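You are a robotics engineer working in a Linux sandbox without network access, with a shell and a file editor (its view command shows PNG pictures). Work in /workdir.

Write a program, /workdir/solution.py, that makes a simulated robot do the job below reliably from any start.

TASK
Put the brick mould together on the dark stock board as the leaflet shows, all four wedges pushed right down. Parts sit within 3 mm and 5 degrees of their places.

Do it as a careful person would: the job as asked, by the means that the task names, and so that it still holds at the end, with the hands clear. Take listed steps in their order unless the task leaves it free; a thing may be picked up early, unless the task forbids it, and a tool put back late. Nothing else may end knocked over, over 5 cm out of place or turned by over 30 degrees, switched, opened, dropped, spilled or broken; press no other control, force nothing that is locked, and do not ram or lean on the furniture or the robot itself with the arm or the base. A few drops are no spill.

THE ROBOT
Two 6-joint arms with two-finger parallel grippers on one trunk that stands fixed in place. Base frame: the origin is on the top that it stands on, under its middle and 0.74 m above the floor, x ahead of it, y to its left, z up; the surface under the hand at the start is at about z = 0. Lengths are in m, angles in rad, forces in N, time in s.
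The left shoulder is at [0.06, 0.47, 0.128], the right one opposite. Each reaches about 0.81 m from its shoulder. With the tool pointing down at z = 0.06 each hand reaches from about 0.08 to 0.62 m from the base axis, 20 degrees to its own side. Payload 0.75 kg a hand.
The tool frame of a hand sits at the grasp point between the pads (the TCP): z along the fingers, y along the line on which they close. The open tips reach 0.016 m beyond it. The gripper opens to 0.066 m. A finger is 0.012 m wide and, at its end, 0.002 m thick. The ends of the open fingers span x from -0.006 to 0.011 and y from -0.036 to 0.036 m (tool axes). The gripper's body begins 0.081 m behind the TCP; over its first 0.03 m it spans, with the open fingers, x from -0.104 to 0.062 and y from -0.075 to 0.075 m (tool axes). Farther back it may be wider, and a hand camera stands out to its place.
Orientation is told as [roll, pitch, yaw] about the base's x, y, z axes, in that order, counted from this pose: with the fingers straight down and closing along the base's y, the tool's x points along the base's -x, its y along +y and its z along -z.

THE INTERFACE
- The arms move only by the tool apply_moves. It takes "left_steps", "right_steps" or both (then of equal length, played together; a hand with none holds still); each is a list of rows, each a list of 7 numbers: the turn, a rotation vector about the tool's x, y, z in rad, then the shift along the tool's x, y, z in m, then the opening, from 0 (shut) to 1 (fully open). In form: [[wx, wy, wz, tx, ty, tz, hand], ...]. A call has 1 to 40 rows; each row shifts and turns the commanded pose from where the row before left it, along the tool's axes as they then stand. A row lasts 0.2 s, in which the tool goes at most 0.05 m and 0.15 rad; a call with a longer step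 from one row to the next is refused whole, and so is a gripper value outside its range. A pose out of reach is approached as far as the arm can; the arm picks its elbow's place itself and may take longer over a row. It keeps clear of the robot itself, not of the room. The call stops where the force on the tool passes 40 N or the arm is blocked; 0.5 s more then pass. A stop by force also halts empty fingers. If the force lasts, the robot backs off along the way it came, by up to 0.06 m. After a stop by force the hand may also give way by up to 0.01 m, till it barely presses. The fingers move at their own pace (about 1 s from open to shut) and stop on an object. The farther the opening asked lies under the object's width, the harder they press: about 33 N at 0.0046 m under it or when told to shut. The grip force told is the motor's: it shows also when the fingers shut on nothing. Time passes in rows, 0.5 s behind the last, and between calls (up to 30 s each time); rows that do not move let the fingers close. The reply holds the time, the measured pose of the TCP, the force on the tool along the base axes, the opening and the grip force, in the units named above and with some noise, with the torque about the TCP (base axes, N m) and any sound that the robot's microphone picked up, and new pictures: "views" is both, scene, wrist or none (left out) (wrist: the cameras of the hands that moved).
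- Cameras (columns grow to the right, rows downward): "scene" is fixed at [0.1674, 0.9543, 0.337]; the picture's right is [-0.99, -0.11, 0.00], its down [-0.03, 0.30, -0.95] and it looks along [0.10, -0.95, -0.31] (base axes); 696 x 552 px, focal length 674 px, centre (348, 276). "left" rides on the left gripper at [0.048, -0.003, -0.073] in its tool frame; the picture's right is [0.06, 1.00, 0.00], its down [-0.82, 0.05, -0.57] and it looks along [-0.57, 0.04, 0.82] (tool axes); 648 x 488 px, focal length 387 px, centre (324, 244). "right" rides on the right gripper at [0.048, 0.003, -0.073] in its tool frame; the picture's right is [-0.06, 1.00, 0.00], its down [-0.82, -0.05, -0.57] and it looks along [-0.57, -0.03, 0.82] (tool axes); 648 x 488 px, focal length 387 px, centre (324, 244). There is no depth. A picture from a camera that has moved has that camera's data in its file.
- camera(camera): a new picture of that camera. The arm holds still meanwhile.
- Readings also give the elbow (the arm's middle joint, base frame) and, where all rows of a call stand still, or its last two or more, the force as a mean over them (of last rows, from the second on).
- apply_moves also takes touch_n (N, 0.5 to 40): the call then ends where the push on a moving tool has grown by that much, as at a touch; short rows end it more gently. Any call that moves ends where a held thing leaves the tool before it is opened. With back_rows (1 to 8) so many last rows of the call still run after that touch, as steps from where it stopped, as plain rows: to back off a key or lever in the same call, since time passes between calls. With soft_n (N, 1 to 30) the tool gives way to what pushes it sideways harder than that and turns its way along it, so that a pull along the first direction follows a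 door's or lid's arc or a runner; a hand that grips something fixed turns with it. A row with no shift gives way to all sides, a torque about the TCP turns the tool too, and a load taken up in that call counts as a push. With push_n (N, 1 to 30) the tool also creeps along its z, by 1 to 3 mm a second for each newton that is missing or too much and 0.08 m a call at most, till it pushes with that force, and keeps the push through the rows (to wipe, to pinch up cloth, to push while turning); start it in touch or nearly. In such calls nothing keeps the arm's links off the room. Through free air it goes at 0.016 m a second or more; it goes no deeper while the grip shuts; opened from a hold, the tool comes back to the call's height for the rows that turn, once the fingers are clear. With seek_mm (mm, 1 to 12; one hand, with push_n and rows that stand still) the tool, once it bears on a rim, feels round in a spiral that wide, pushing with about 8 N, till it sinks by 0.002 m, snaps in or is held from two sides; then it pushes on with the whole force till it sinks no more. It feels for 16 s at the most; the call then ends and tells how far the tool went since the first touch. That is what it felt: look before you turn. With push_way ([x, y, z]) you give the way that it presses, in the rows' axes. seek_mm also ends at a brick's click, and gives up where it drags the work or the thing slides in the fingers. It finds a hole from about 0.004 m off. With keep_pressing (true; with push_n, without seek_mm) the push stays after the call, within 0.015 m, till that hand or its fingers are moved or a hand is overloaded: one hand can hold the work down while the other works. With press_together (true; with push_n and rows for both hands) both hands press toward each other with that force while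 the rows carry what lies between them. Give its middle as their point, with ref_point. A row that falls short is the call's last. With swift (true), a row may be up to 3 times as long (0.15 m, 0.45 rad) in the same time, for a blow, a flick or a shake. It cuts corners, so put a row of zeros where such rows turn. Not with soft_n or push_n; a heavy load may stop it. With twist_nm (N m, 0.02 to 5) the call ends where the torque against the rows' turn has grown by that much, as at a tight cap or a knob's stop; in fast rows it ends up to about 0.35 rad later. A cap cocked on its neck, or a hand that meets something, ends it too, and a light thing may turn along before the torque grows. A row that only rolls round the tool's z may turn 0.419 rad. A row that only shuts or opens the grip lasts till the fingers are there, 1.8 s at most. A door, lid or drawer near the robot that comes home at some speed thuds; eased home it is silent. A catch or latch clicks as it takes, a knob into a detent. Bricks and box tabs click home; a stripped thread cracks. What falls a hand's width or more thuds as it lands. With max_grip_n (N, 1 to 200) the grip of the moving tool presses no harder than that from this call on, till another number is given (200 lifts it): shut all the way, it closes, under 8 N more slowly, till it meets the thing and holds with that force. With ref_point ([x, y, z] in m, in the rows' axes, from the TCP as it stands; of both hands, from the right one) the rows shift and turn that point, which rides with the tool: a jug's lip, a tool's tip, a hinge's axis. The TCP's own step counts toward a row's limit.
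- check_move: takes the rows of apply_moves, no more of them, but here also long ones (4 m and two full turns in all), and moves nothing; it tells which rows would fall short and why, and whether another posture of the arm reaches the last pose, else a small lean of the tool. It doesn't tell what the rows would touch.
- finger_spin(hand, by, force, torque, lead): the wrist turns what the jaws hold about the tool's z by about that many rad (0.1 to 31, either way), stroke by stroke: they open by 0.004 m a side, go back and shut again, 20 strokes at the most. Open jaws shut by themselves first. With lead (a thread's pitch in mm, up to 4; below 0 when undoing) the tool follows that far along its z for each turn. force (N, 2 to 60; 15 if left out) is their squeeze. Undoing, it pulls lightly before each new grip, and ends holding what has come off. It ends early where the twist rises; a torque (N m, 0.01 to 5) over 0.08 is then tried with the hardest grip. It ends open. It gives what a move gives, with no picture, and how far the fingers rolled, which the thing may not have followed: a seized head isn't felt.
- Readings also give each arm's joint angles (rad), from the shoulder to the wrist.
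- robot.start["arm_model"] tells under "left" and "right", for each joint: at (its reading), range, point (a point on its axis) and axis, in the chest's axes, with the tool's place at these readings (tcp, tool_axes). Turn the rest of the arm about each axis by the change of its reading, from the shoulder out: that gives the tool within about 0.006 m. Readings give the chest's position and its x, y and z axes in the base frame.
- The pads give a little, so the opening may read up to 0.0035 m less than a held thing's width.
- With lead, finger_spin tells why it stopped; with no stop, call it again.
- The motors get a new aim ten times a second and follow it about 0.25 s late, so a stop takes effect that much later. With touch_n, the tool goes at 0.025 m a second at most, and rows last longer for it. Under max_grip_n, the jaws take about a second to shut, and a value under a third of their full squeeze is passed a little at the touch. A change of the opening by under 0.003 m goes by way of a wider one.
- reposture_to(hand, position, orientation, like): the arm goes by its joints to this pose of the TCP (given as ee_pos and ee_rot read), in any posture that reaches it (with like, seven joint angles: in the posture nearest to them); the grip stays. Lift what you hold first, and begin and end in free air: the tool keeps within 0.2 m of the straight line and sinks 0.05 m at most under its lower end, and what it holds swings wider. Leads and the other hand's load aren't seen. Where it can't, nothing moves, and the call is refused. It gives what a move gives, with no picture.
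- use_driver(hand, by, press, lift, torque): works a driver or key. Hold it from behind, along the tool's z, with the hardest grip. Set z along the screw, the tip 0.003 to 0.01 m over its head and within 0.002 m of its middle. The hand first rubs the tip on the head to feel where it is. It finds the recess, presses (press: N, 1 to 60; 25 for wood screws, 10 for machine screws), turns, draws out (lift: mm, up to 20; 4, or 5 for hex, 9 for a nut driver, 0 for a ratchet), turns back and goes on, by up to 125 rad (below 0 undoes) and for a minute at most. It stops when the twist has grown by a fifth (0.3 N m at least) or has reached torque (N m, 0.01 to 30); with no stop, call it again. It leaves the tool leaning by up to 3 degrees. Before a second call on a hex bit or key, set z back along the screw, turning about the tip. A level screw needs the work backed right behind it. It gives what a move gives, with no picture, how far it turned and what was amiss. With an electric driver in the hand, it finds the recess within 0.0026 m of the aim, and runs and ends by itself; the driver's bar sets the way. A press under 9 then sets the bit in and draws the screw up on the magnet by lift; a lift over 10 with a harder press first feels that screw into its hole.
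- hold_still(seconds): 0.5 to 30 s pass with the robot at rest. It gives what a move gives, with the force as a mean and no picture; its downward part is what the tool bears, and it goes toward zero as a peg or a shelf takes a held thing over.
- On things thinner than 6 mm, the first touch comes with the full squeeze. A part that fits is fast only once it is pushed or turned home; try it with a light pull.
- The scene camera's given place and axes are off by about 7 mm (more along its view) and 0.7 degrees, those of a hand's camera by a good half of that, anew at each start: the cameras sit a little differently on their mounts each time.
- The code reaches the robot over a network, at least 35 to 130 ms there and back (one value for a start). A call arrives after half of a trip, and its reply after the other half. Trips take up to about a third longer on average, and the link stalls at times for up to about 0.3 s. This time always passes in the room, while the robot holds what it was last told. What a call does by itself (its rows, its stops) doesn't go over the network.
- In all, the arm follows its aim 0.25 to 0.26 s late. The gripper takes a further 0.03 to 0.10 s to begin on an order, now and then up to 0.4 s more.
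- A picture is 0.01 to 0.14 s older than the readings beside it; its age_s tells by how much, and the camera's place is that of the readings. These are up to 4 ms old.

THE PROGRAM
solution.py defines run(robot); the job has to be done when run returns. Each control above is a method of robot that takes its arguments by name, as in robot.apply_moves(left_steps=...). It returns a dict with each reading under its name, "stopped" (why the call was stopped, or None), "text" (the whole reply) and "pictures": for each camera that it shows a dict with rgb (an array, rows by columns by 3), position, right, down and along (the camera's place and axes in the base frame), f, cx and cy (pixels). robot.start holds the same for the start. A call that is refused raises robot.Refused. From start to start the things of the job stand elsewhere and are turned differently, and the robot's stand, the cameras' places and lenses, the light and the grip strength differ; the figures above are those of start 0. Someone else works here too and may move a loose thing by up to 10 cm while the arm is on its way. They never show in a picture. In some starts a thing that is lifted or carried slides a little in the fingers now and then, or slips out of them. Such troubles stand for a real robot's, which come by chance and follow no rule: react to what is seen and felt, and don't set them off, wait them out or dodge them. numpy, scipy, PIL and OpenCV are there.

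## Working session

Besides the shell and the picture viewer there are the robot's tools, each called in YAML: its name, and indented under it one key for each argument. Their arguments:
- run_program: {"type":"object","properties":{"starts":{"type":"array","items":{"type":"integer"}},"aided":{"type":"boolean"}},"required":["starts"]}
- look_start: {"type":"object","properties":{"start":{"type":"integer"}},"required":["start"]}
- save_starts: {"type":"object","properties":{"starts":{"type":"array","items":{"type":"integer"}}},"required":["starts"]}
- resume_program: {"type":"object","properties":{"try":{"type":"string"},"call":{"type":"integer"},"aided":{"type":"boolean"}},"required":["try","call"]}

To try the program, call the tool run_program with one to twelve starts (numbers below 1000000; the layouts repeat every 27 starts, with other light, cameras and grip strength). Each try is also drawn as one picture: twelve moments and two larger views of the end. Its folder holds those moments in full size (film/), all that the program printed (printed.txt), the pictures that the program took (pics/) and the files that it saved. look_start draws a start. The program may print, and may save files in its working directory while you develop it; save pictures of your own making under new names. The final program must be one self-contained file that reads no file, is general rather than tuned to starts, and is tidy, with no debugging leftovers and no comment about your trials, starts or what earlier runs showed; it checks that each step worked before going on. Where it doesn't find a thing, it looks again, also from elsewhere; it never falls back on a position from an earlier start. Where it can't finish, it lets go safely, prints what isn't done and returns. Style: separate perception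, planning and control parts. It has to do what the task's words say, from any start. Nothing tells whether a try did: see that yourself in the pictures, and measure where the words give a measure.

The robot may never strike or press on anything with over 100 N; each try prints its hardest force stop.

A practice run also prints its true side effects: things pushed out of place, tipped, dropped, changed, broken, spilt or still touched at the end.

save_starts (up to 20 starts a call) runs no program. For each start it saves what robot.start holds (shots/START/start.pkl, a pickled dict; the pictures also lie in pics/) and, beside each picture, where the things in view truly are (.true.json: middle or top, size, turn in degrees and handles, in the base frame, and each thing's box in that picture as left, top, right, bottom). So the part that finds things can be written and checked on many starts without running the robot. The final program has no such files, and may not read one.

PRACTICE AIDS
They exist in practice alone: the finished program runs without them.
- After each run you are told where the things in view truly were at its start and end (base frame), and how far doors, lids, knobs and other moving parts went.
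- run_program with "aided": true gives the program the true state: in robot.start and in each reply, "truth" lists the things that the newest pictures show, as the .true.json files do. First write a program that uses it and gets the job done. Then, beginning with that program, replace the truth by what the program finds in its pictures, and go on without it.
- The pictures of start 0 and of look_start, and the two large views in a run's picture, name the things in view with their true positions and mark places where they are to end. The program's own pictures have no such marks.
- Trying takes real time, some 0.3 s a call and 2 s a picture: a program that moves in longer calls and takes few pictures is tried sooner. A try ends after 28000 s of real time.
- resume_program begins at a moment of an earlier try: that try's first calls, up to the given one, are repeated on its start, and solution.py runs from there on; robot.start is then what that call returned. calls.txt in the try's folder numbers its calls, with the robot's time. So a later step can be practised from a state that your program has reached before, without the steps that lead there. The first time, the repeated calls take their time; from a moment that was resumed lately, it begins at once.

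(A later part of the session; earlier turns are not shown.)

```bash
cd /workdir && cat src/m4_plan.py
```

```text
# ======================================================================================
# Planning: clearance, routes, grips, and what to move where
# ======================================================================================

BONE_RADIUS = 0.06
LOOKING_DISTANCE = 0.08
AWKWARD = 6


def clearance(scene, arm, postures, gap, obstacles, load=None):
    """The least distance of the arm, its hand and its load (a shape and a grip) from the obstacles."""
    tools = [arm.calibration.tool(q) for q in postures]
    bodies = [(hand_shape(round(gap / MM)), tools)]
    if load:
        bodies.append((load[0], [tool @ load[1] for tool in tools]))
    spikes = np.vstack([thing.corners for thing in obstacles])
    bones = [arm.linkage.bones(q) for q in postures]
    every_bone = np.vstack(bones)
    gaps = [scene.room(every_bone) - BONE_RADIUS]
    gaps += [thing.distance(every_bone, 2 * BONE_RADIUS) - BONE_RADIUS
             for thing in obstacles if thing.kind != "foot"]
    for shape, frames in bodies:
        points = np.vstack([moved(frame, shape.outline) for frame in frames])
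        gaps += [points[:, 2].min(), scene.room(points), *(thing.distance(points) for thing in obstacles),
                 shape.distance(np.vstack([moved(inverse(frame), spikes) for frame in frames]))]
    if load:
        own = np.vstack([moved(inverse(frame), points[:7]) for frame, points in zip(bodies[1][1], bones)])
        gaps.append(load[0].distance(own, 2 * BONE_RADIUS) - BONE_RADIUS)
    return min(gaps)


def joint_path(arm, corners, stride):
    """Postures along straight lines in joint space, starting and ending gently.

    From one to the next the tool goes about a stride at most, or turns by three times as much.
    """
    fine = np.vstack([corners[:1]] + [np.linspace(a, b, 7)[1:] for a, b in zip(corners, corners[1:])])
    tools = [arm.linkage.tool(q) for q in fine]
    steps = np.array([difference(a, b) for a, b in zip(tools, tools[1:])])
    lengths = np.maximum(np.linalg.norm(steps[:, :3], axis=1), np.linalg.norm(steps[:, 3:], axis=1) / 3.3)
    marks = np.r_[0, np.cumsum(np.maximum(lengths, np.abs(np.diff(fine, axis=0)).max(1) / 5) + 1e-9)]
    count = int(marks[-1] / stride) + 4
    paces = np.minimum(np.minimum(np.arange(count) + 0.7, np.arange(count)[::-1] + 0.5) / 3, 1)
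    stops = np.cumsum(paces) / paces.sum() * marks[-1]
    return list(np.array([np.interp(stops, marks, joint) for joint in fine.T]).T)


def level_turn(linkage, start, goal, share):
    """The tool's axes part of the way between two postures, turning so that a load stays level."""
    first, last = linkage.tool(start), linkage.tool(goal)
    rough = goal[0] - start[0] - goal[5] + start[5]
    turn = rough + wrapped(np.arctan2(*last[1::-1, 1]) - np.arctan2(*first[1::-1, 1]) - rough)
    return (flat_pose(0, 0, 0, share * turn) @ blend(first, flat_pose(0, 0, 0, -turn) @ last, share))[:3, :3]


def detour(linkage, start, goal, shift, turning, level):
    """The corners of a way whose middle is shifted, and which turns between two shares of its length."""
    corners = [start]
    for share, bulge in ((0.12, 0.8), (0.3, 1), (0.5, 1), (0.7, 1), (0.88, 0.8)):
        turned = np.interp(share, turning, (0, 1))
        tool = linkage.tool(start + (goal - start) * np.r_[[share] * 5, turned])
        axes = level_turn(linkage, start, goal, turned) if level else tool[:3, :3]
        corners.append(linkage.joints(pose(tool[:3, 3] + bulge * shift, axes)))
    return np.array(corners + [goal])


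def plan_route(scene, arm, start, goal, gap, obstacles, load=None):
    """The corners of a way through joint space that keeps clear of the obstacles, or None."""
    ends = clearance(scene, arm, [start, goal], gap, obstacles, load)
    wanted, chance = min(0.022, ends - 2 * MM), np.random.default_rng(0)
    best, tried = (min(6 * MM, ends - 4 * MM), None), 0
    for attempt in range(400):
        boldness = min(attempt / 60, 1)
        shift = np.r_[chance.normal(size=2) * 0.07 * boldness, chance.random() * 0.14 * boldness ** 0.4]
        turning = (0, 1) + chance.random(2) * (0.45, -0.45) * boldness
        corners = detour(arm.linkage, start, goal, shift, turning, level=load and (attempt < 30 or attempt % 3))
        if min(map(arm.linkage.slack, corners[1:-1])) > 0.03 and np.abs(np.diff(corners, axis=0)).max() < np.pi:
            free = clearance(scene, arm, joint_path(arm, corners, 0.025), gap, obstacles, load)
            best, tried = max(best, (free, corners), key=lambda option: option[0]), tried + 1
            if best[1] is not None and best[0] >= wanted - max(0, tried - 25) * 0.3 * MM or tried > 90:
                break
    return best[1]


def reachable_above(arm, height):
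    """The pose straight above the tool that is nearest this height and within reach."""
    tools = [raised(arm.tool, rise) for rise in np.linspace(height - arm.tool[2, 3], 0, 8)]
    return next((tool for tool in tools if arm.linkage.slack(arm.calibration.joints(tool)) > -0.03), arm.tool)


@functools.cache
def grips(kind):
    """The ways to hold a part: its pose in the tool's axes, and by how much the hand leans."""
    part, options = PARTS[kind], []
    for lean in np.radians([k for k in range(-80, 81, 5) if k % 10 == 0 or 20 < abs(k) < 50]):
        for turn in np.arange(0, 2 * np.pi, np.pi / max(2, part.symmetry) * 2):
            height = part.grip_height + 3 * MM * abs(np.sin(lean)) * (kind == "frog")
            grip = pose(PAD) @ inverse(tool_pose((0, 0, height), pitch=lean, yaw=turn))
            outline = moved(grip, SHAPES[kind].outline)
            if hand_shape(FULL_GAP / MM).solid_distances(outline)[:, -len(BODY_HULLS):].min() > 4 * MM:
                options.append((grip, abs(lean)))
    return options


def holds(arms, kind):
    """Each arm and grip for a kind of part, as (cost, arm, grip), the likeliest first."""
    return sorted(((4 * lean ** 2 + sum(failed is grip for failed in arm.failed_grips), arm, grip)
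                   for grip, lean in grips(kind) for arm in arms), key=lambda hold: hold[0])


def between_pads(measured, planned):
    """A grip as the closing pads leave it: of its departure from the plan, the part in their plane."""
    slip = difference(pose(PAD), measured @ inverse(planned) @ pose(PAD))
    return nudged(pose(PAD), slip * (1, 0, 1, 0, 1, 0)) @ pose(-PAD) @ planned


def visit_cost(scene, arm, tool, height, gap, obstacles):
    """How awkward a tool pose is, with the ways straight up and straight back; inf if impossible."""
    tools = ([raised(tool, rise) for rise in (0, 7 * MM, height / 2, height)]
             + [backed(tool, LOOKING_DISTANCE * share) for share in (0.5, 1)])
    postures = [arm.calibration.joints(each) for each in tools]
    slack = min(map(arm.linkage.slack, postures))
    if slack < 0.03 or np.ptp([q[5] for q in postures]) > 1:
        return np.inf
    around = clearance(scene, arm, postures[1:], gap, obstacles)
    if around < 2 * MM or clearance(scene, arm, postures[:1], gap, obstacles) < 0.5 * MM:
        return np.inf
    return 0.25 / slack + (max(0, 9 * MM - around) / (2 * MM)) ** 2


def lift_height(thing):
    return max(0.105 - thing.outline[:, 2].min(), 0.04)


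def pick_cost(scene, arm, thing, grip, obstacles):
    return visit_cost(scene, arm, thing.pose @ inverse(grip), lift_height(thing),
                      PARTS[thing.kind].opening, obstacles)


def turned_seats(kind, seat):
    symmetry = PARTS[kind].symmetry
    return [nudged(seat, (0, 0, 0, 0, 0, 2 * np.pi * k / symmetry)) for k in range(symmetry)]


def nearest_seat(kind, seat, frame):
    return min(turned_seats(kind, seat), key=lambda turned: abs(wrapped(yaw_of(turned) - yaw_of(frame))))


def best_seat(scene, arm, place, grip, obstacles, roll=0):
    """The cost and the pose of the easiest way round to put a part in, coming from this tool roll."""
    part, options = PARTS[place[0]], []
    for seat in turned_seats(place[0], scene.seat(place)):
        tool = seat @ inverse(grip)
        turn = abs(arm.calibration.joints(tool)[5] - roll)
        options.append((0.05 * turn ** 2 + visit_cost(scene, arm, tool, part.hover, part.width + 0.014, obstacles),
                        seat))
    return min(options, key=lambda option: option[0])


def sideways_miss(thing, seat):
    """How far the lower corners of a part are from lying over their places."""
    lower = thing.shape.corners[thing.shape.corners[:, 2] < 5 * MM]
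    return np.linalg.norm((moved(thing.pose, lower) - moved(seat, lower))[:, :2], axis=1).max()


# The place is one of the mould's, or None if the thing is only to be set down at the goal.
Transfer = collections.namedtuple("Transfer", "cost arm thing grip goal place")
NO_TRANSFER = Transfer(np.inf, None, None, None, None, None)


def best_transfers(scene, arms, thing, obstacles):
    """For each free place, the easiest way to take the thing there."""
    places = scene.free_places(thing.kind)
    best = [NO_TRANSFER] * len(places)
    for cost, arm, grip in holds(arms, thing.kind):
        if cost + 0.5 < max(transfer.cost for transfer in best):
            cost += pick_cost(scene, arm, thing, grip, obstacles)
            roll = arm.calibration.joints(thing.pose @ inverse(grip))[5]
            for k, place in enumerate(places):
                if cost < best[k].cost:
                    extra, seat = best_seat(scene, arm, place, grip, obstacles, roll)
                    if cost + extra < best[k].cost:
                        best[k] = Transfer(cost + extra, arm, thing, grip, seat, place)
    return best


def plan_transfer(scene, arms, kind, *ignored):
    """The easiest transfer once the loose parts of a kind are shared out among the free places."""
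    table = [best_transfers(scene, arms, thing, scene.without(thing, *ignored))
             for thing in scene.loose if thing.kind == kind]
    if not table:
        return NO_TRANSFER
    pairs = linear_sum_assignment([[min(transfer.cost, 1e3) for transfer in row] for row in table])
    return min((table[row][column] for row, column in zip(*pairs)), key=lambda transfer: transfer.cost)


def distance_from_mould(scene, thing):
    return min(Thing(kind, scene.design((kind, number))).distance(thing.outline, 0.2)
               for kind, part in PARTS.items() for number in range(part.count))


def easy_to_take(scene, thing, options, obstacles):
    """The cost of the first of these holds that can take the thing without being awkward, or inf."""
    totals = (cost + pick_cost(scene, arm, thing, grip, obstacles) for cost, arm, grip in options if cost < AWKWARD)
    return next((total for total in totals if total < AWKWARD), np.inf)


def in_the_way(scene, arms, thing):
    """Whether a part lies where the mould is to stand, or where the mould will shut it in."""
    distance, later = distance_from_mould(scene, thing), scene.foreseen(thing.kind)
    return distance < 0.012 or distance < 0.12 and easy_to_take(
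        later, thing, holds(arms, thing.kind), later.without(thing)) == np.inf


def free_spots(scene, thing):
    """Poses in which a thing could rest on the table, well clear of all else, the nearest first."""
    rest, others = nearest_rest(thing), scene.without(thing)
    grid = [np.array((x, y)) for x in np.arange(0.15, 0.56, 0.04) for y in np.arange(-0.6, 0.61, 0.04)]
    for x, y in sorted(grid, key=lambda spot: np.linalg.norm(spot - thing.centre[:2])):
        if min(other.distance(np.array([(x, y, 0.01)])) for other in others) > 0.05:
            for yaw in np.radians(np.arange(0, 360, 30)):
                spot = Thing(thing.kind, flat_pose(x, y, 0, yaw) @ rest)
                if min(other.distance(spot.outline) for other in others) > 0.04:
                    yield spot


def plan_set_down(scene, arm, thing, grip, onward=None):
    """Where an arm can set a thing down, such that one of the onward holds can take it again."""
    later, roll = scene.foreseen(thing.kind), arm.calibration.joints(thing.pose @ inverse(grip))[5]

    def cost_at(spot):
        cost = (pick_cost(scene, arm, spot, grip, scene.without(thing))
                + 0.05 * (arm.calibration.joints(spot.pose @ inverse(grip))[5] - roll) ** 2)
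        if onward is None or cost == np.inf:
            return cost
        return cost + easy_to_take(later, spot, onward, later.without(thing))

    costs = ((cost_at(spot), spot.pose) for spot in free_spots(scene, thing))
    feasible = itertools.islice((option for option in costs if option[0] < np.inf), 10)
    return min(feasible, key=lambda option: option[0], default=(np.inf, None))[1]


def plan_relay(scene, arms, thing):
    """A transfer to a spot on the table from which the thing can be taken to a free place."""
    later = scene.foreseen(thing.kind)
    onward = [(cost, arm, grip) for cost, arm, grip in holds(arms, thing.kind) if cost < AWKWARD and any(
        best_seat(later, arm, place, grip, later.without(*later.loose))[0] < AWKWARD
        for place in later.free_places(thing.kind))]
    takes = [(pick_cost(scene, arm, thing, grip, scene.without(thing))
              + cost / 4 + 3 * (np.pi - tilt_of(thing.pose @ inverse(grip))) ** 2, arm, grip)
             for cost, arm, grip in holds(arms, thing.kind)]
    for cost, arm, grip in sorted(takes, key=lambda take: take[0])[:4]:
        spot = plan_set_down(scene, arm, thing, grip, onward) if cost < np.inf else None
        if spot is not None:
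            return Transfer(cost, arm, thing, grip, spot, None)
    return NO_TRANSFER


def candidate_transfers(scene, arms, kind):
    """What might be moved next: what is in the way, a part of this kind, or what hinders that."""
    others = [thing for thing in scene.loose if thing.kind in PARTS and thing.kind != kind]
    yield from (plan_relay(scene, arms, thing) for thing in others if in_the_way(scene, arms, thing))
    yield plan_transfer(scene, arms, kind)
    yield from (plan_relay(scene, arms, thing) for thing in scene.loose if thing.kind == kind)
    yield from (plan_relay(scene, arms, thing) for thing in others if plan_transfer(scene, arms, kind, thing).arm)


def can_carry(scene, transfer):
    _, arm, thing, grip, goal, _ = transfer
    part = PARTS[thing.kind]
    ends = [arm.calibration.joints(raised(frame @ inverse(grip), height))
            for frame, height in ((thing.pose, lift_height(thing)), (goal, part.hover))]
    return plan_route(scene, arm, *ends, part.width, scene.without(thing), (thing.shape, grip)) is not None


def plan_next(scene, arms, kind):
    """The next transfer. A grip with which the thing cannot be carried is counted as failed."""
    for _ in range(8):
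        transfer = next((each for each in candidate_transfers(scene, arms, kind) if each.arm), NO_TRANSFER)
        if not transfer.arm or can_carry(scene, transfer):
            break
        print("   cannot carry", transfer.arm.hand, transfer.cost)  #DEV
        transfer.arm.failed_grips += [transfer.grip] * 3
    return transfer
```

```bash
cd /workdir && cat src/m6_job.py
```

```text
# ======================================================================================
# The job
# ======================================================================================

# Postures of the left arm; the right one mirrors them. Together they see the whole table.
SURVEY = [(-1.02, 0.02, 0.95, 0, 2.02, 0.5), (-0.77, 0.28, 0.8, 0, 1.51, 1.77), (0.1, 0.09, 0.89, 0, 1.93, 2.51),
          (-0.26, 0.1, 0.84, 0, 2.08, 1.19), (0.19, -0.38, 1.62, 0, 2.06, 0.25),
          (-0.47, -0.48, 1.69, 0, 1.99, -1.02), (-0.07, 0.55, 0.42, 0, 2.0, -2.46)]
PARKED = (0, -0.25, 1.5, 0, 1.89, 0)
BRISK, CAREFUL, SLOW, CREEPING = 0.03, 0.02, 0.01, 0.003
PATIENCE = 14


class Job:
    def __init__(self, robot):
        self.rig = Rig(robot)
        self.arms = self.rig.arms
        self.scene = Scene([arm.linkage.shoulder for arm in self.arms])
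        self.chance = np.random.default_rng(0)
        self.surveys, self.stale, self.transfer = 0, True, NO_TRANSFER

    def survey(self):
        """Both arms picture the whole table, each time from other places."""
        shots = []
        for arm in self.arms:
            self.park(arm)
            arm.opening = FULL_GAP
        for posture in SURVEY:
            change = self.chance.uniform(-1, 1, 6) * (0.05, 0, 0, 0, 0.08, 0.4) * bool(self.surveys)
            paths = {arm: joint_path(arm, [arm.q, arm.own_side(posture + change)], 0.04) for arm in self.arms}
            reply = self.rig.follow(paths, look=True)
            shots += [self.rig.shot(arm, reply) for arm in self.arms]
        self.rig.follow({arm: joint_path(arm, [arm.q, arm.own_side(PARKED)], 0.04) for arm in self.arms})
        self.surveys += 1
        if not self.scene.board:
            for arm in self.arms:
                calibration = arm.calibration
                pictures = [shot.picture for shot in shots if shot.calibration is calibration]
                calibration.mount = find_mount(pictures, arm.gap, calibration.mount)
                calibration.colour_cast = colour_cast(pictures)
        views = [View(shot) for shot in shots]
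        if not self.scene.board and not find_board(views, self.scene):
            raise Setback("the board is not to be seen")
        take_stock(views, self.scene)
        self.stale = False
        DEV.surveyed(self, views)  #DEV

    def travel(self, arm, goal):
        """Takes the arm to a posture by a way that keeps clear of everything."""
        obstacles = self.scene.without(arm.held) + [arm.partner.body]
        corners = plan_route(self.scene, arm, arm.q, goal, max(arm.gap, arm.opening), obstacles, arm.load)
        if corners is None:
            raise Setback("no clear way was found")
        self.rig.follow({arm: joint_path(arm, corners, CAREFUL if arm.held else BRISK)})
        if not arm.held:
            arm.calibration.slop = np.zeros(6)

    def park(self, arm):
        if self.scene.board and np.abs(arm.q - arm.own_side(PARKED)).max() > 0.1:
            self.travel(arm, arm.own_side(PARKED))

    def sight(self, arm, thing, slop, reaches):
        """Measures a loose thing from where the arm is, and notices what has been moved."""
        view, before = self.rig.look(arm), thing.pose
        share = register(view, self.scene, slop, reaches, thing, leeway(thing, self.scene.things))
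        lost = set(strays(view, self.scene)) | ({thing} if share < 0.5 else set())
        DEV.saw(self, "sight", arm, view, thing, before)  #DEV
        if lost:
            self.scene.forget(lost)
            find_missing([view], self.scene, before[:2, 3] - 0.25, before[:2, 3] + 0.25, 0.6)
            raise Setback("something has been moved")

    def sight_held(self, arm, slop, reaches):
        """Measures how the part sits in the fingers, and where the hand is."""
        shot, thing = self.rig.shot(arm, self.rig.follow({arm: []}, look=True, free=False)), arm.held
        before = thing.pose  #DEV
        view = find_in_hand(shot, self.scene, thing, slop, reaches)
        DEV.saw(self, "held", arm, view or View(shot), thing, before)  #DEV
        if not view:
            raise Mishap(f"the {thing.kind} is not to be seen in the hand")
        arm.grip = inverse(arm.tool) @ thing.pose

    def pick(self, arm, thing, grip):
        part = PARTS[thing.kind]

        def short_by(distance):
            return backed(thing.pose @ inverse(grip), distance)

        self.park(arm.partner)
        arm.opening = part.opening
        self.travel(arm, arm.calibration.joints(short_by(LOOKING_DISTANCE)))
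        self.sight(arm, thing, MOVED_ARM, (14, 8, 4, 3))
        self.rig.line(arm, short_by(35 * MM), SLOW)
        self.sight(arm, thing, STEADY_ARM, (8, 4, 3))
        for distance in (10 * MM, 4 * MM, 0):
            self.rig.steer(arm, short_by(distance), PAD, 5 * MM)
            if difference(arm.tool, short_by(distance))[2] > 6 * MM:
                raise Setback("the fingers met something on their way")
        print("   grasp miss", (difference(arm.tool, short_by(0)) * 1e3).round(1))  #DEV
        self.rig.set_fingers(arm, 0)
        if not -5 * MM < arm.gap - part.width < 2 * MM:
            raise Mishap(f"the fingers did not close on the {thing.kind}")
        arm.held, arm.grip = thing, between_pads(inverse(arm.tool) @ thing.pose, grip)
        self.rig.line(arm, raised(arm.tool, lift_height(thing)), SLOW)
        self.sight_held(arm, MOVED_ARM, (12, 8, 4, 3))

    def align(self, arm, seat, height):
        """Brings the held part to rest at this height over its seat."""
        for attempt in range(4):
            self.rig.settle(arm, raised(seat @ inverse(arm.grip), height))
            miss = sideways_miss(arm.held, seat)
            print(f"   align {attempt} miss {miss * 1e3:.1f} dz {(arm.held.pose[2, 3] - seat[2, 3] - height) * 1e3:.1f}")  #DEV
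            if miss < (0.7 + 0.2 * attempt) * MM:
                return

    def wiggle(self, arm, seat, height):
        """Works the held part to and fro, mostly across its width, while it is pressed to this height."""
        along = 0 if arm.held.kind == "yoke" else 3 * MM
        sways = [np.sin(k * np.pi / 20) * np.array([along * np.cos(k * np.pi / 4), 4.5 * MM * np.sin(k * np.pi / 4), 0])
                 for k in range(1, 21)]
        path = [arm.calibration.joints(seat @ pose(sway + UP * height) @ inverse(arm.grip)) for sway in sways]
        self.rig.follow({arm: path}, free=False)

    def lower(self, arm, seat):
        """Lets the held part down into its seat and presses it home. Tells whether it got there."""
        kind, key = arm.held.kind, moved(arm.grip, arm.held.shape.low * UP)
        for height in [*np.arange(PARTS[kind].entry - 7 * MM, 3 * MM, -0.025), -7 * MM if kind == "wedge" else -4 * MM]:
            self.rig.steer(arm, raised(seat @ inverse(arm.grip), height), key, CREEPING, free=False)
            allowed = height + 5.5 * MM if height > 0 else 1.5 * MM
            left = arm.held.pose[2, 3] - seat[2, 3]
            print(f"   lower {height * 1e3:.0f} at {left * 1e3:.1f} miss {sideways_miss(arm.held, seat) * 1e3:.1f}", DEV.force(arm))  #DEV
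            if left > allowed or kind == "yoke" and left > -0.5 * MM:
                self.wiggle(arm, seat, left - 7 * MM)
                print(f"   wiggled at {(arm.held.pose[2, 3] - seat[2, 3]) * 1e3:.1f} miss {sideways_miss(arm.held, seat) * 1e3:.1f}", DEV.force(arm))  #DEV
                if arm.held.pose[2, 3] - seat[2, 3] > allowed:
                    return False
        return True

    def let_go(self, arm):
        """Stops pressing, opens the fingers and draws back to where the thing can be seen."""
        thing = arm.held
        self.rig.line(arm, arm.tool, SLOW, free=False)
        arm.held = None
        self.rig.set_fingers(arm, min(FULL_GAP, PARTS[thing.kind].width + 0.014))
        self.rig.line(arm, backed(arm.tool, LOOKING_DISTANCE), SLOW)

    def put(self, arm, place):
        thing, kind, part = arm.held, place[0], PARTS[place[0]]
        cost, seat = best_seat(self.scene, arm, place, arm.grip, self.scene.without(thing), arm.q[5])
        if cost == np.inf:
            raise Setback(f"the {kind} cannot be put in as it is held")
        self.travel(arm, arm.calibration.joints(raised(seat @ inverse(arm.grip), part.hover)))
        self.sight_held(arm, MOVED_ARM, (12, 8, 4, 3))
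        DEV.checkpoint(self)  #DEV
        for _ in range(4):
            seat = nearest_seat(kind, self.scene.seat(place), thing.pose)
            self.rig.line(arm, raised(seat @ inverse(arm.grip), part.entry + 12 * MM), SLOW)
            self.sight_held(arm, STEADY_ARM, (6, 4, 3))
            seat = nearest_seat(kind, self.scene.seat(place), thing.pose)
            self.align(arm, seat, part.entry + 8 * MM)
            if self.lower(arm, seat):
                break
        else:
            raise Setback(f"the {kind} will not go in")
        self.let_go(arm)
        thing.pose = seat
        view = self.rig.look(arm)
        share = register(view, self.scene, MOVED_ARM, (8, 4, 3), thing, LET_GO)
        DEV.saw(self, "placed", arm, view, thing, seat)  #DEV
        if share < 0.4:
            raise Mishap(f"the {kind} is not to be seen in its place")
        if not self.scene.accept(thing):
            raise Setback(f"the {kind} is not right in its place")

    def set_down(self, arm, spot):
        """Puts the held part down on the table in this pose."""
        thing = arm.held
        self.travel(arm, arm.calibration.joints(raised(spot @ inverse(arm.grip), PARTS[thing.kind].hover)))
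        self.sight_held(arm, MOVED_ARM, (12, 8, 4, 3))
        self.rig.line(arm, raised(spot @ inverse(arm.grip), 15 * MM), SLOW)
        self.align(arm, spot, 10 * MM)
        self.rig.steer(arm, raised(spot @ inverse(arm.grip), -3 * MM), PAD, CREEPING, free=False)
        self.let_go(arm)
        thing.pose = spot
        self.sight(arm, thing, MOVED_ARM, (12, 8, 4, 3))

    def recover(self):
        """Brings the hands up into free air, and sets down what they still hold."""
        for arm in self.arms:
            if arm.held and arm.gap < PARTS[arm.held.kind].width - 6 * MM:
                self.scene.forget([arm.held])
                arm.held, self.stale = None, True
            if not arm.held and not arm.opening:
                self.rig.set_fingers(arm, min(FULL_GAP, arm.gap + 0.014))
            if arm.tool[2, 3] < 0.17:
                self.rig.line(arm, reachable_above(arm, 0.19), SLOW)
        for arm in (arm for arm in self.arms if arm.held):
            spot = plan_set_down(self.scene, arm, arm.held, arm.grip)
            if spot is None:
                raise Setback(f"there is no room to set the {arm.held.kind} down")
            self.set_down(arm, spot)

    def work(self):
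        """Does all that is left to do."""
        for kind in PARTS:
            while self.scene.free_places(kind):
                DEV.checkpoint(self)  #DEV
                if self.stale or any(map(self.scene.missing, PARTS)) and self.surveys < 2:
                    self.survey()
                    continue
                _, arm, thing, grip, goal, place = self.transfer = plan_next(self.scene, self.arms, kind)
                if not arm:
                    raise Mishap(f"no {kind} is to be seen within reach")
                DEV.planned(self.transfer)  #DEV
                self.pick(arm, thing, grip)
                if place:
                    self.put(arm, place)
                else:
                    self.set_down(arm, goal)
                self.transfer = NO_TRANSFER
        for arm in self.arms:
            self.park(arm)

    def run(self):
        for attempt in range(PATIENCE):
            try:
                if attempt:
                    self.recover()
                self.work()
                print("Done: the mould is together.")
                return
            except Setback as setback:
                print("Setback:", setback)
                self.stale |= isinstance(setback, Mishap)
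                if self.transfer.arm:
                    self.transfer.arm.failed_grips.append(self.transfer.grip)
                self.transfer = NO_TRANSFER
        print("Not done:", ", ".join(kind for kind in PARTS for _ in self.scene.free_places(kind)))


def run(robot):
    return DEV.run(robot)  #DEV
    Job(robot).run()
```

```bash
cd /workdir && cat src/m3e_scene.py src/m5_control.py
```

```text
STOCK = {"side": 2, "end": 2, "holder": 2, "yoke": 2, "frog": 1, "wedge": 4}
BOLTED = spreads((30, 30, 0.1), 0.01)
UNTOUCHED = spreads((1.5, 1.5, 0.1), (0.05, 0.05, 1))
GUIDED = spreads((0.7, 0.7, 0.2), (0.5, 0.5, 0.4))
GRIPPED = spreads((3, 0.4, 3), (1.5, 4, 1))
SLID = spreads((10, 0.5, 10), (2, 15, 1.5))
LET_GO = spreads(2.5, 2.5)
MOVED_ARM = spreads(1.5, 0.35)


class Scene:
    """What stands on the table. Placed maps (kind, number of the place) to the part that is there."""

    def __init__(self, shoulders):
        self.fixtures = [Thing("pole", np.eye(4))] + [Thing("foot", pose((x, y, 0))) for x, y, _ in shoulders]
        self.board, self.leaflets, self.loose, self.placed = None, [], [], {}

    @property
    def things(self):
        return self.fixtures + [self.board] * bool(self.board) + self.leaflets + self.movables

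    @property
    def movables(self):
        return self.loose + list(self.placed.values())

    def without(self, *things):
        return [thing for thing in self.things if thing not in things]

    def foreseen(self, kind):
        """The scene as it will be when the turn of this kind of part has come."""
        earlier, later = list(itertools.takewhile(lambda other: other != kind, PARTS)), copy.copy(self)
        later.loose = [thing for thing in self.loose if thing.kind not in earlier]
        later.placed = self.placed | {place: Thing(other, self.design(place))
                                      for other in earlier for place in self.free_places(other)}
        return later

    def missing(self, kind):
        return STOCK[kind] - sum(thing.kind == kind for thing in self.movables)

    def free_places(self, kind):
        return [(kind, number) for number in range(PARTS[kind].count) if (kind, number) not in self.placed]

    def design(self, place):
        return self.board.pose @ design_places(place[0])[place[1]]

    def seat(self, place):
        """Where a part has to go, given where the parts that take it have come to lie."""
        kind, number = place
        design = self.design(place)
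        if kind == "wedge" and ("yoke", number // 2) in self.placed:
            yoke = self.placed["yoke", number // 2].pose
            hole = min(moved(yoke, np.array([(79.55, 0, 34), (-79.55, 0, 34)]) * MM),
                       key=lambda point: np.linalg.norm(point - design[:3, 3]))
            return flat_pose(*hole[:2], design[2, 3], wrapped(yaw_of(yoke), np.pi))
        if kind in ("end", "yoke") and not self.free_places("side"):
            along = moved(inverse(self.board.pose), design[:3, 3])[1]
            far, near = (moved(self.placed["side", k].pose, np.array([sign * along, 0, 0.08]))
                         for k, sign in enumerate((1, -1)))
            return flat_pose(*(far + near)[:2] / 2, design[2, 3], np.arctan2(*(far - near)[1::-1]))
        return design

    def accept(self, thing):
        """Counts a loose part as placed if it sits right in a free place. Tells whether it does."""
        for place in self.free_places(thing.kind) if thing.kind in PARTS else ():
            seat = nearest_seat(thing.kind, self.seat(place), thing.pose)
            step = np.abs(difference(seat, thing.pose))
            if sideways_miss(thing, seat) < 4 * MM and step[2] < 3.5 * MM and step[3:].max() < 0.07:
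                thing.pose = flat_pose(*thing.pose[:2, 3], seat[2, 3], yaw_of(thing.pose))
                self.loose.remove(thing)
                self.placed[place] = thing
                return True
        return False

    def forget(self, things):
        self.loose = [thing for thing in self.loose if thing not in things]
        self.placed = {place: thing for place, thing in self.placed.items() if thing not in things}

    def room(self, points):
        """How far the points keep from the walls that may stand beside and behind the table."""
        x, y = (points[:, :2] - self.board.pose[:2, 3]).T
        return min(0.43 - x.max(), 0.74 - np.abs(y).max())


def find_board(views, scene):
    """Finds the board and calibrates the arms on it. Tells whether both cameras bear it out."""
    evidence = Evidence(views, (0.1, -0.45), (0.6, 0.45, 0.04), 2 * CELL)
    calibrations = list(dict.fromkeys(view.calibration for view in views))
    for _, frame in evidence.weigh([]).candidates(templates("board")[0], 3):
        board = Thing("board", frame)
        for calibration in calibrations:
            calibration.values[:] = 0
        for view in views:
            view.slop[:] = 0
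            view.place()
        groups = [best_views([view for view in views if view.calibration is calibration], board, 4)
                  for calibration in calibrations]
        if all(groups):
            fit(sum(groups, []), [board], [Unknown(board, BOLTED)], (40, 30, 20, 14, 8, 5, 3),
                slop=STEADY_ARM, calibrate=True)
            for view in views:
                view.place()
            print("board", board.pose[:2, 3].round(4), [round(support(group, [board], board)[0], 2) for group in groups])  #DEV
            if all(support(group, [board], board)[0] > 0.5 for group in groups):
                scene.board = board
                return True
    return False


def find_leaflet(views, scene):
    evidence = Evidence(views, (0.42, -0.55), (0.86, 0.55, 0.27), 2 * CELL)
    scene.leaflets = find(views, evidence, scene.fixtures + [scene.board], "leaflet", 1, 0.08) or scene.leaflets


def find_missing(views, scene, low, high, least):
    """Looks for whatever is missing between two corners of the table."""
    if any(map(scene.missing, STOCK)):
        evidence = Evidence(views, low, (*high, 0.085))
        for kind in filter(scene.missing, STOCK):
            scene.loose += find(views, evidence, scene.things, kind, scene.missing(kind), least)


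def take_stock(views, scene):
    """Brings the scene and the arms' calibration in line with views of the whole table."""
    find_leaflet(views, scene)
    for least, reaches in ((0.25, (8, 5, 3)), (0.5, (3, 2))):
        scene.loose = [thing for thing in scene.loose
                       if support(best_views(views, thing, 6), scene.things, thing)[0] > least]
        find_missing(views, scene, (-0.02, -0.72), (0.72, 0.72), least)
        unknowns = ([Unknown(thing, leeway(thing, scene.things)) for thing in scene.loose]
                    + [Unknown(thing, GUIDED) for thing in scene.placed.values()])
        fit(views, scene.things, unknowns + [Unknown(scene.board, BOLTED)] * (not scene.placed), reaches,
            [scene.board] * bool(scene.placed), STEADY_ARM, calibrate=True)
    for thing in list(scene.loose):
        scene.accept(thing)


def register(view, scene, slop, reaches, focus, spread, carried=False):
    """Fits one view: the camera to all that it shows, and the thing in focus with more leeway."""
    others = [thing for thing in scene.movables if thing is not focus and best_views([view], thing, 1)]
    unknowns = [Unknown(thing, UNTOUCHED if thing in scene.loose else GUIDED) for thing in others]
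    fit([view], scene.things, unknowns + [Unknown(focus, spread, view if carried else None)], reaches,
        [scene.board], slop)
    view.calibration.slop = view.slop
    return support([view], scene.things, focus)[0]


def find_in_hand(shot, scene, thing, slop, reaches):
    """Fits the held thing, more widely if it has slid. Returns the view if it bears the thing out."""
    expected, best = thing.pose, (0.4, None, thing.pose)
    for spread, searches in ((GRIPPED, reaches), (SLID, (60, 40, 25, 15, 8, 4, 3))):
        view, thing.pose = View(shot), expected
        share = register(view, scene, slop, searches, thing, spread, carried=True)
        best = max(best, (share, view, thing.pose), key=lambda option: option[0])
        if share > 0.7:
            break
    _, view, thing.pose = best
    if view:
        view.calibration.slop = view.slop
    return view


def in_plain_view(view, things, thing):
    pixels, depth = view.project(thing.outline + 0.2 * (thing.centre - thing.outline))
    met = view.cast(things, pixels)[1][:, 0] == things.index(thing)
    return (met & view.shows(pixels) & (depth > 0.02) & (depth < 0.35)).mean() > 0.5


def strays(view, scene):
    """The loose things that ought to be in plain view but are not."""
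    return [thing for thing in scene.loose if in_plain_view(view, scene.things, thing)
            and support([view], scene.things, thing)[0] < 0.2]
# ======================================================================================
# Control: following paths with soft joints, gripping, taking pictures
# ======================================================================================


class Setback(Exception):
    """A step went wrong in a way that calls for a fresh look."""


class Mishap(Setback):
    """A setback after which anything may lie anywhere."""


def read_tool(reply, hand):
    return tool_pose(reply[f"{hand}_ee_pos"], *reply[f"{hand}_ee_rot"])


def read_mount(reply, hand):
    """The camera's nominal pose on the gripper."""
    picture = reply["pictures"][hand]
    axes = np.array([picture["right"], picture["down"], picture["along"]]).T
    camera = pose(picture["position"], Rotation.from_matrix(axes).as_matrix())
    return inverse(read_tool(reply, hand)) @ camera


class Arm:
    """One arm's state, and the lead by which its commands make up for sag and friction."""

    FRICTION = np.array([2.3, 3, 1.5, 2, 2.8, 3.2]) * 1e-3

    def __init__(self, hand, start):
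        self.hand, self.partner = hand, None
        self.linkage = Linkage(start["arm_model"][hand], np.array(start["chest position"]))
        self.calibration = Calibration(self.linkage, read_mount(start, hand))
        self.aim = read_tool(start, hand)
        self.q = self.linkage.joints(self.aim)
        self.gap, self.opening = start[f"{hand}_finger_gap"], FULL_GAP
        self.way, self.bias = np.array([0.0, 1, 1, 0, 0, 0]), np.zeros(6)
        self.held, self.grip, self.failed_grips = None, None, []

    @property
    def tool(self):
        return self.calibration.tool(self.q)

    @property
    def body(self):
        return Thing("hand", self.tool, hand_shape(FULL_GAP / MM))

    @property
    def load(self):
        return self.held and (self.held.shape, self.grip)

    def own_side(self, q):
        """A posture given for the left arm, mirrored if this is the right one."""
        return np.array(q) * (1 if self.hand == "left" else np.array([-1, 1, 1, -1, 1, -1]))

    def hulls(self):
        """Sets of points whose convex hulls cover the arm."""
        _, elbow, wrist = self.linkage.chain(self.q)
        block = box(1, 1, (-1, 1)) * 0.045
        return ([moved(self.tool, points) for points in finger_hulls(self.gap) + [c * MM for c in BODY_HULLS]]
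                + [np.vstack([elbow + block, joint + block]) for joint in (wrist, self.linkage.shoulder)])

    def lead(self, q):
        upper, fore = np.sin(q[1]), np.sin(q[1] + q[2])
        sag = np.array([0, 0.018 * upper + 0.0125 * fore, 0.008 * fore, 0, 0, 0])
        return self.bias - sag + (self.FRICTION + 0.75 * np.abs(sag)) * self.way

    def row(self, q=None):
        """The row that takes the arm to a posture, or holds it still."""
        step = np.zeros(6)
        if q is not None:
            step = difference(self.aim, self.linkage.tool(q + self.lead(q)))
            excess = max(1, np.linalg.norm(step[:3]) / 0.049, np.linalg.norm(step[3:]) / 0.148)
            step = (step / excess).round(4)
            self.aim = nudged(self.aim, step)
        return [*step[3:].tolist(), *step[:3].tolist(), round(min(1.0, self.opening / FULL_GAP), 4)]

    def rows(self, path):
        """The rows that take the arm through these postures; None stands for a still row."""
        rows, last = [], self.q.copy()
        for q in path:
            if q is not None:
                moving = np.abs(q - last) > 8e-4
                self.way[moving], last[moving] = np.sign(q - last)[moving], q[moving]
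            rows.append(self.row(q))
        return rows

    def trembling_rows(self, q):
        """Rows that leave each joint in the middle of its band of friction, by a dying tremor."""
        rows = []
        for swing in np.r_[0, np.repeat(np.linspace(1.9, 0.4, 10) * (-1) ** np.arange(10), 2), 0]:
            self.way = swing * np.array([1.0, 1, -1, 1, 1, 1])
            rows.append(self.row(q))
        return rows

    def note(self, reply):
        self.q = self.linkage.joints(read_tool(reply, self.hand))
        self.gap = reply[f"{self.hand}_finger_gap"]
        if self.held:
            self.held.pose = self.tool @ self.grip

    def learn(self, gain):
        """Takes into the lead what the arm, at rest in free air, trails its command by."""
        miss = self.linkage.joints(self.aim) - self.q - self.lead(self.q)
        self.bias = np.clip(self.bias + gain * miss, -0.05, 0.05)


class Rig:
    """Both arms, and the calls that move them."""

    def __init__(self, robot):
        self.robot = robot
        self.arms = left, right = [Arm(hand, robot.start) for hand in HANDS]
        left.partner, right.partner = right, left

    def send(self, rows, **options):
        try:
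            reply = self.robot.apply_moves(**{f"{arm.hand}_steps": rows[arm] for arm in rows}, **options)
        except self.robot.Refused as refusal:
            for arm in rows:
                arm.aim = arm.linkage.tool(arm.q + arm.lead(arm.q))
            raise Setback(f"a move was refused: {refusal}") from refusal
        for arm in self.arms:
            arm.note(reply)
            if arm in rows and (reply["stopped"] or "push_n" in options):
                arm.aim, arm.bias = read_tool(reply, arm.hand), np.zeros(6)
        if reply["stopped"]:
            raise Mishap(reply["stopped"])
        return reply

    def follow(self, paths, look=False, free=True):
        """Moves each arm through its postures; free tells that nothing is to be touched."""
        length = max(map(len, paths.values())) + look
        for first in range(0, length, 40):
            last = min(first + 40, length)
            rows = {arm: arm.rows((path + [None] * length)[first:last]) for arm, path in paths.items()}
            reply = self.send(rows, views="wrist" if look and last == length else "none")
        for arm in paths if free else ():
            arm.learn(0.6)
        return reply

    @staticmethod
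    def shot(arm, reply):
        return Shot(arm.calibration, reply["pictures"][arm.hand], arm.q, arm.gap, arm.partner.hulls())

    def look(self, arm):
        return View(self.shot(arm, self.follow({arm: []}, look=True, free=False)))

    def line(self, arm, tool, stride, free=True):
        """Moves the tool straight to a pose."""
        start = arm.tool
        step = difference(start, tool)
        count = max(3, int(max(np.linalg.norm(step[:3]), np.linalg.norm(step[3:]) / 3.3) / stride) + 1)
        path = [arm.calibration.joints(blend(start, tool, (k + 1) / count)) for k in range(count)]
        if min(map(arm.linkage.slack, path)) < -0.06:
            raise Setback("a pose is out of reach")
        self.follow({arm: path}, free=free)

    def steer(self, arm, tool, key, stride=4 * MM, free=True):
        """Like line, but leaves a tiny turn undone and brings the key point home by a shift alone."""
        if np.linalg.norm(difference(arm.tool, tool)[3:]) < 0.005:
            tool = shifted(arm.tool, moved(tool, key) - moved(arm.tool, key))
        self.line(arm, tool, stride, free)

    def settle(self, arm, tool):
        """Brings the tool to a pose close by, as exactly as the joints allow."""
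        self.send({arm: arm.trembling_rows(arm.calibration.joints(tool))})
        arm.learn(0.75)

    def set_fingers(self, arm, opening):
        arm.opening = opening
        self.follow({arm: [None] * 3}, free=False)
```

```bash
cd /workdir && cat src/m0_geometry.py src/m1a_solids.py src/m1b_parts.py
```

```text
"""Puts the brick mould together on its stock board.

The order is the leaflet's: frog block, sides, ends, yokes, wedges. Every pose is measured by
fitting solid models to the edges in the hand cameras' pictures; the board, which is bolted down,
also serves to calibrate the arms. The file has five parts: geometry, perception, planning,
control, and the job itself. Lengths are in metres unless a name or comment says millimetres.
"""
import collections
import copy
import functools
import itertools

import cv2
import numpy as np
from scipy.optimize import linear_sum_assignment
from scipy.spatial import ConvexHull, cKDTree
from scipy.spatial.transform import Rotation

# ======================================================================================
# Geometry: poses, solids, the parts and their places, the arms' linkage
# ======================================================================================

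MM = 1e-3
UP = np.array([0.0, 0.0, 1.0])
FINGERS_DOWN = np.diag([-1.0, 1.0, -1.0])
HANDS = ("left", "right")


def rotation(vector):
    return cv2.Rodrigues(np.asarray(vector, float))[0]


def rotation_vector(matrix):
    return Rotation.from_matrix(matrix).as_rotvec()


def pose(position=(0, 0, 0), axes=None):
    """A 4x4 pose."""
    out = np.eye(4)
    out[:3, 3] = position
    if axes is not None:
        out[:3, :3] = axes
    return out


def flat_pose(x, y, z, yaw):
    return pose((x, y, z), rotation((0, 0, yaw)))


def inverse(frame):
    return pose(-frame[:3, :3].T @ frame[:3, 3], frame[:3, :3].T)


def moved(frame, points):
    return points @ frame[:3, :3].T + frame[:3, 3]


def nudged(frame, step):
    """The frame shifted by step[:3] and turned by step[3:], both in its own axes."""
    return frame @ pose(step[:3], rotation(step[3:]))


def difference(frame, other):
    """The step that nudges frame onto other."""
    step = inverse(frame) @ other
    return np.r_[step[:3, 3], rotation_vector(step[:3, :3])]


def shifted(frame, shift):
    return pose(frame[:3, 3] + shift, frame[:3, :3])


def raised(frame, height):
    return shifted(frame, UP * height)


def backed(tool, distance):
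    return shifted(tool, -distance * tool[:3, 2])


def yaw_of(frame):
    return np.arctan2(frame[1, 0], frame[0, 0])


def tilt_of(frame):
    return np.arccos(np.clip(frame[2, 2], -1, 1))


def wrapped(angle, period=2 * np.pi):
    return (angle + period / 2) % period - period / 2


def blend(first, last, share):
    """The pose that lies this share of the way along the straight line from first to last."""
    turn = rotation_vector(first[:3, :3].T @ last[:3, :3])
    return pose(first[:3, 3] + share * (last[:3, 3] - first[:3, 3]),
                first[:3, :3] @ rotation(share * turn))


def tool_pose(position, roll=0.0, pitch=0.0, yaw=0.0):
    return pose(position, Rotation.from_euler("xyz", (roll, pitch, yaw)).as_matrix() @ FINGERS_DOWN)


TABLE, WOOD, GREY, RED, BLUE, YELLOW, VAGUE = range(7)


class Shape:
    """A body of convex solids, each given as (corners in millimetres, colour).

    A VAGUE solid hides and obstructs like any other, but its edges are not looked for.
    """

    def __init__(self, solids):
        self.colours = np.array([colour for _, colour in solids])
        self.corners = np.vstack([corners for corners, _ in solids]) * MM
        self.low, self.high = self.corners.min(0), self.corners.max(0)
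        hulls = [self._hull(corners * MM) for corners, _ in solids]
        self.planes = np.tile([0.0, 0.0, 0.0, -1.0], (len(hulls), max(len(p) for p, _ in hulls), 1))
        samples = []
        for solid, (planes, edges) in enumerate(hulls):
            self.planes[solid, :len(planes)] = planes
            for first, last, faces in edges:
                length = np.linalg.norm(last - first)
                if length > 2.5 * MM:
                    count = max(1, round(min(length / (2 * MM), 10 + length / (4 * MM))))
                    samples += [np.r_[first + (last - first) * (k + 0.5) / count,
                                      (last - first) / length, length / count, solid, faces]
                                for k in range(count)]
        samples = np.array(samples)
        self.edge_points, self.edge_ways = samples[:, :3], samples[:, 3:6]
        self.edge_steps, self.edge_owners = samples[:, 6], samples[:, 7:].astype(int)
        self.outline = spread_out(np.vstack([self.corners, self.edge_points]), 12 * MM)

    @staticmethod
    def _hull(corners):
        planes = []
        for plane in ConvexHull(corners).equations:
            if not any(np.abs(plane - known).max() < 1e-6 for known in planes):
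                planes.append(plane)
        planes = np.array(planes)
        on = np.abs(corners @ planes[:, :3].T + planes[:, 3]) < 1e-7
        edges = []
        for a, b in itertools.combinations(range(len(planes)), 2):
            shared = corners[on[:, a] & on[:, b]]
            if len(shared) >= 2:
                along = shared @ np.cross(planes[a, :3], planes[b, :3])
                edges.append((shared[along.argmin()], shared[along.argmax()], (a, b)))
        return planes, edges

    def cast(self, origin, rays):
        """For each ray, how far along it the body is first met, on which solid and which face."""
        depth = np.full(len(rays), np.inf)
        solid, face = np.zeros((2, len(rays)), int)
        with np.errstate(all="ignore"):
            a, b = (self.low - origin) / rays, (self.high - origin) / rays
            near = np.nonzero(np.maximum(np.minimum(a, b).max(1), 0) <= np.maximum(a, b).min(1))[0]
            if len(near):
                slope = np.tensordot(rays[near], self.planes[..., :3], (1, 2))
                reach = -(self.planes[..., :3] @ origin + self.planes[..., 3]) / slope
                entries = np.where(slope < 0, reach, -np.inf)
                entry = entries.max(2)
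                entry[(entry > np.where(slope >= 0, reach, np.inf).min(2)) | (entry <= 0)] = np.inf
                first, rows = entry.argmin(1), np.arange(len(near))
                depth[near], solid[near] = entry[rows, first], first
                face[near] = entries[rows, first].argmax(1)
        return depth, solid, face

    def solid_distances(self, points):
        """A lower bound of each point's distance from each solid; negative inside."""
        return (np.tensordot(points, self.planes[..., :3], (1, 2)) + self.planes[..., 3]).max(2)

    def distance(self, points, far=0.06):
        """The least distance of the points from the body, at most far."""
        near = points[np.maximum(self.low - points, points - self.high).max(1) < far]
        return min(far, self.solid_distances(near).min()) if len(near) else far


def spread_out(points, spacing):
    """A subset of the points, earlier ones first, no two of them closer than the spacing."""
    kept = []
    while len(points):
        kept.append(points[0])
        points = points[np.linalg.norm(points - points[0], axis=1) > spacing]
    return np.array(kept)


def loft(*levels):
    """The corners of rectangles (z, x, y); x and y are each a range or a half width."""
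    def ends(extent):
        return extent if isinstance(extent, tuple) else (-extent, extent)
    return np.array([(a, b, z) for z, x, y in levels for a in ends(x) for b in ends(y)], float)


def box(x, y, z):
    return loft((z[0], x, y), (z[1], x, y))


def prism(sides, centre, *rings):
    angles = np.arange(sides) * 2 * np.pi / sides
    return np.array([(centre[0] + radius * np.cos(a), centre[1] + radius * np.sin(a), z)
                     for z, radius in rings for a in angles])


def mirrored(corners, colour, xs=(1, -1), ys=(1,)):
    return [(corners * [x, y, 1], colour) for x in xs for y in ys]


def board_solids():
    cleat = loft((20, (73.3, 84), (60, 120)), (28, (73.3, 84), (60, 120)),
                 (31, (75.5, 84), (60, 120)))
    stop = loft((20, (51.5, 75.5), (176, 186)), (28, (51.5, 75.5), (176, 186)),
                (31, (51.5, 75.5), (178.1, 186)))
    return [(box(99.4, 189.4, (0, 20)), WOOD),
            (loft((20, 54, 114), (30, 54, 114), (32, 52.8, 112.8)), GREY),
            *mirrored(cleat, WOOD, ys=(1, -1)), *mirrored(stop, WOOD, ys=(1, -1)),
            *mirrored(prism(6, (90.2, 30), (20, 5.75), (24.5, 5.75)), GREY, ys=(1, -1)),
            *mirrored(prism(6, (0, 50), (32, 4), (42, 2.5)), VAGUE, xs=(1,), ys=(1, -1))]


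def side_solids():
    """The grooves are in the face towards +y."""
    solids = [*mirrored(box((146, 175), 9, (0, 77.5)), WOOD),
              *mirrored(box((171.2, 175), 9, (77.5, 82)), WOOD)]
    for z, flare, colour in (((0, 80.5), 0, WOOD), ((80.5, 82), 1.15, GREY)):
        solids += [(box(146, (-9, 3.05), z), colour),
                   (loft((z[0], 114.6, (3.05, 9)), (z[1], 114.6 - flare, (3.05, 9))), colour),
                   *mirrored(loft((z[0], (131.6, 146), (3.05, 9)),
                                  (z[1], (131.6 + flare, 146), (3.05, 9))), colour)]
    return solids


def yoke_solids():
    plate = (30.5, 36.2)
    return [(box(73.5, 11.5, plate), BLUE), (box(40, 11.5, (36.2, 43)), BLUE),
            *mirrored(box((73.5, 85.6), (6.3, 11.5), plate), BLUE, ys=(1, -1)),
            *mirrored(box((85.6, 91.5), 11.5, plate), BLUE),
            *mirrored(box((86, 91.5), 11.5, (0, 30.5)), BLUE)]


SHAPES = {
    "board": Shape(board_solids()),
    "frog": Shape([(loft((0, 80, 26), (11, 80, 26), (20, 70, 16)), RED),
                   *mirrored(box((40.8, 59.2), 9.2, (19, 20.05)), YELLOW)]),
    "side": Shape(side_solids()),
    "end": Shape([(loft((0, 58, 6.5), (2, 60, 8), (80.65, 60, 8)), WOOD),
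                  (box(60, 8, (80.65, 82)), GREY)]),
    "yoke": Shape(yoke_solids()),
    "wedge": Shape([(loft((42.2, 10, 10), (60, 10, 10), (62, 8.2, 8.2)), YELLOW),
                    (loft((0, 2.8, 2.8), (25, 5.6, 5.6), (42.2, 5.85, 5.85)), WOOD)]),
    "holder": Shape([(box(49.5, 22, (0, 48)), WOOD)]),
    "leaflet": Shape([(loft((0, 96, 210), (264, (42, 44), 210)), GREY)]),
    "foot": Shape([(prism(8, (0, 0), (0, 108), (22, 108)), VAGUE),
                   (prism(8, (0, 0), (22, 82), (170, 82)), VAGUE)]),
    "pole": Shape([(prism(8, (0, 0), (0, 62), (70, 62)), VAGUE),
                   (loft((70, 32, 32), (600, (-150, -90), 32)), VAGUE)]),
}
Part = collections.namedtuple("Part", "count width opening grip_height entry hover symmetry")

# In the leaflet's order. The entry is how far above its seat a part first meets what guides it,
# and the hover how far above its seat it arrives.
PARTS = {
    "frog": Part(1, 52 * MM, 66 * MM, 7.5 * MM, 11 * MM, 40 * MM, 2),
    "side": Part(2, 18 * MM, 36 * MM, 64 * MM, 12 * MM, 55 * MM, 1),
    "end": Part(2, 16 * MM, 34 * MM, 65 * MM, 82 * MM, 100 * MM, 2),
    "yoke": Part(2, 23 * MM, 40 * MM, 37.5 * MM, 5 * MM, 55 * MM, 2),
    "wedge": Part(4, 20 * MM, 38 * MM, 51.5 * MM, 42 * MM, 60 * MM, 4),
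}


def design_places(kind):
    """The places of all the parts of a kind, in the board's frame."""
    places = {"frog": [(0, 0, 32, 90)],
              "side": [(63.5 * x, 0, 20, 90 * x) for x in (1, -1)],
              "end": [(0, 123 * y, 20, 0) for y in (1, -1)],
              "yoke": [(0, 158.5 * y, 67, 0) for y in (1, -1)],
              "wedge": [(79.5 * x, 158.5 * y, 61, 0) for y in (1, -1) for x in (1, -1)]}
    return [flat_pose(x * MM, y * MM, z * MM, np.radians(yaw)) for x, y, z, yaw in places[kind]]
```

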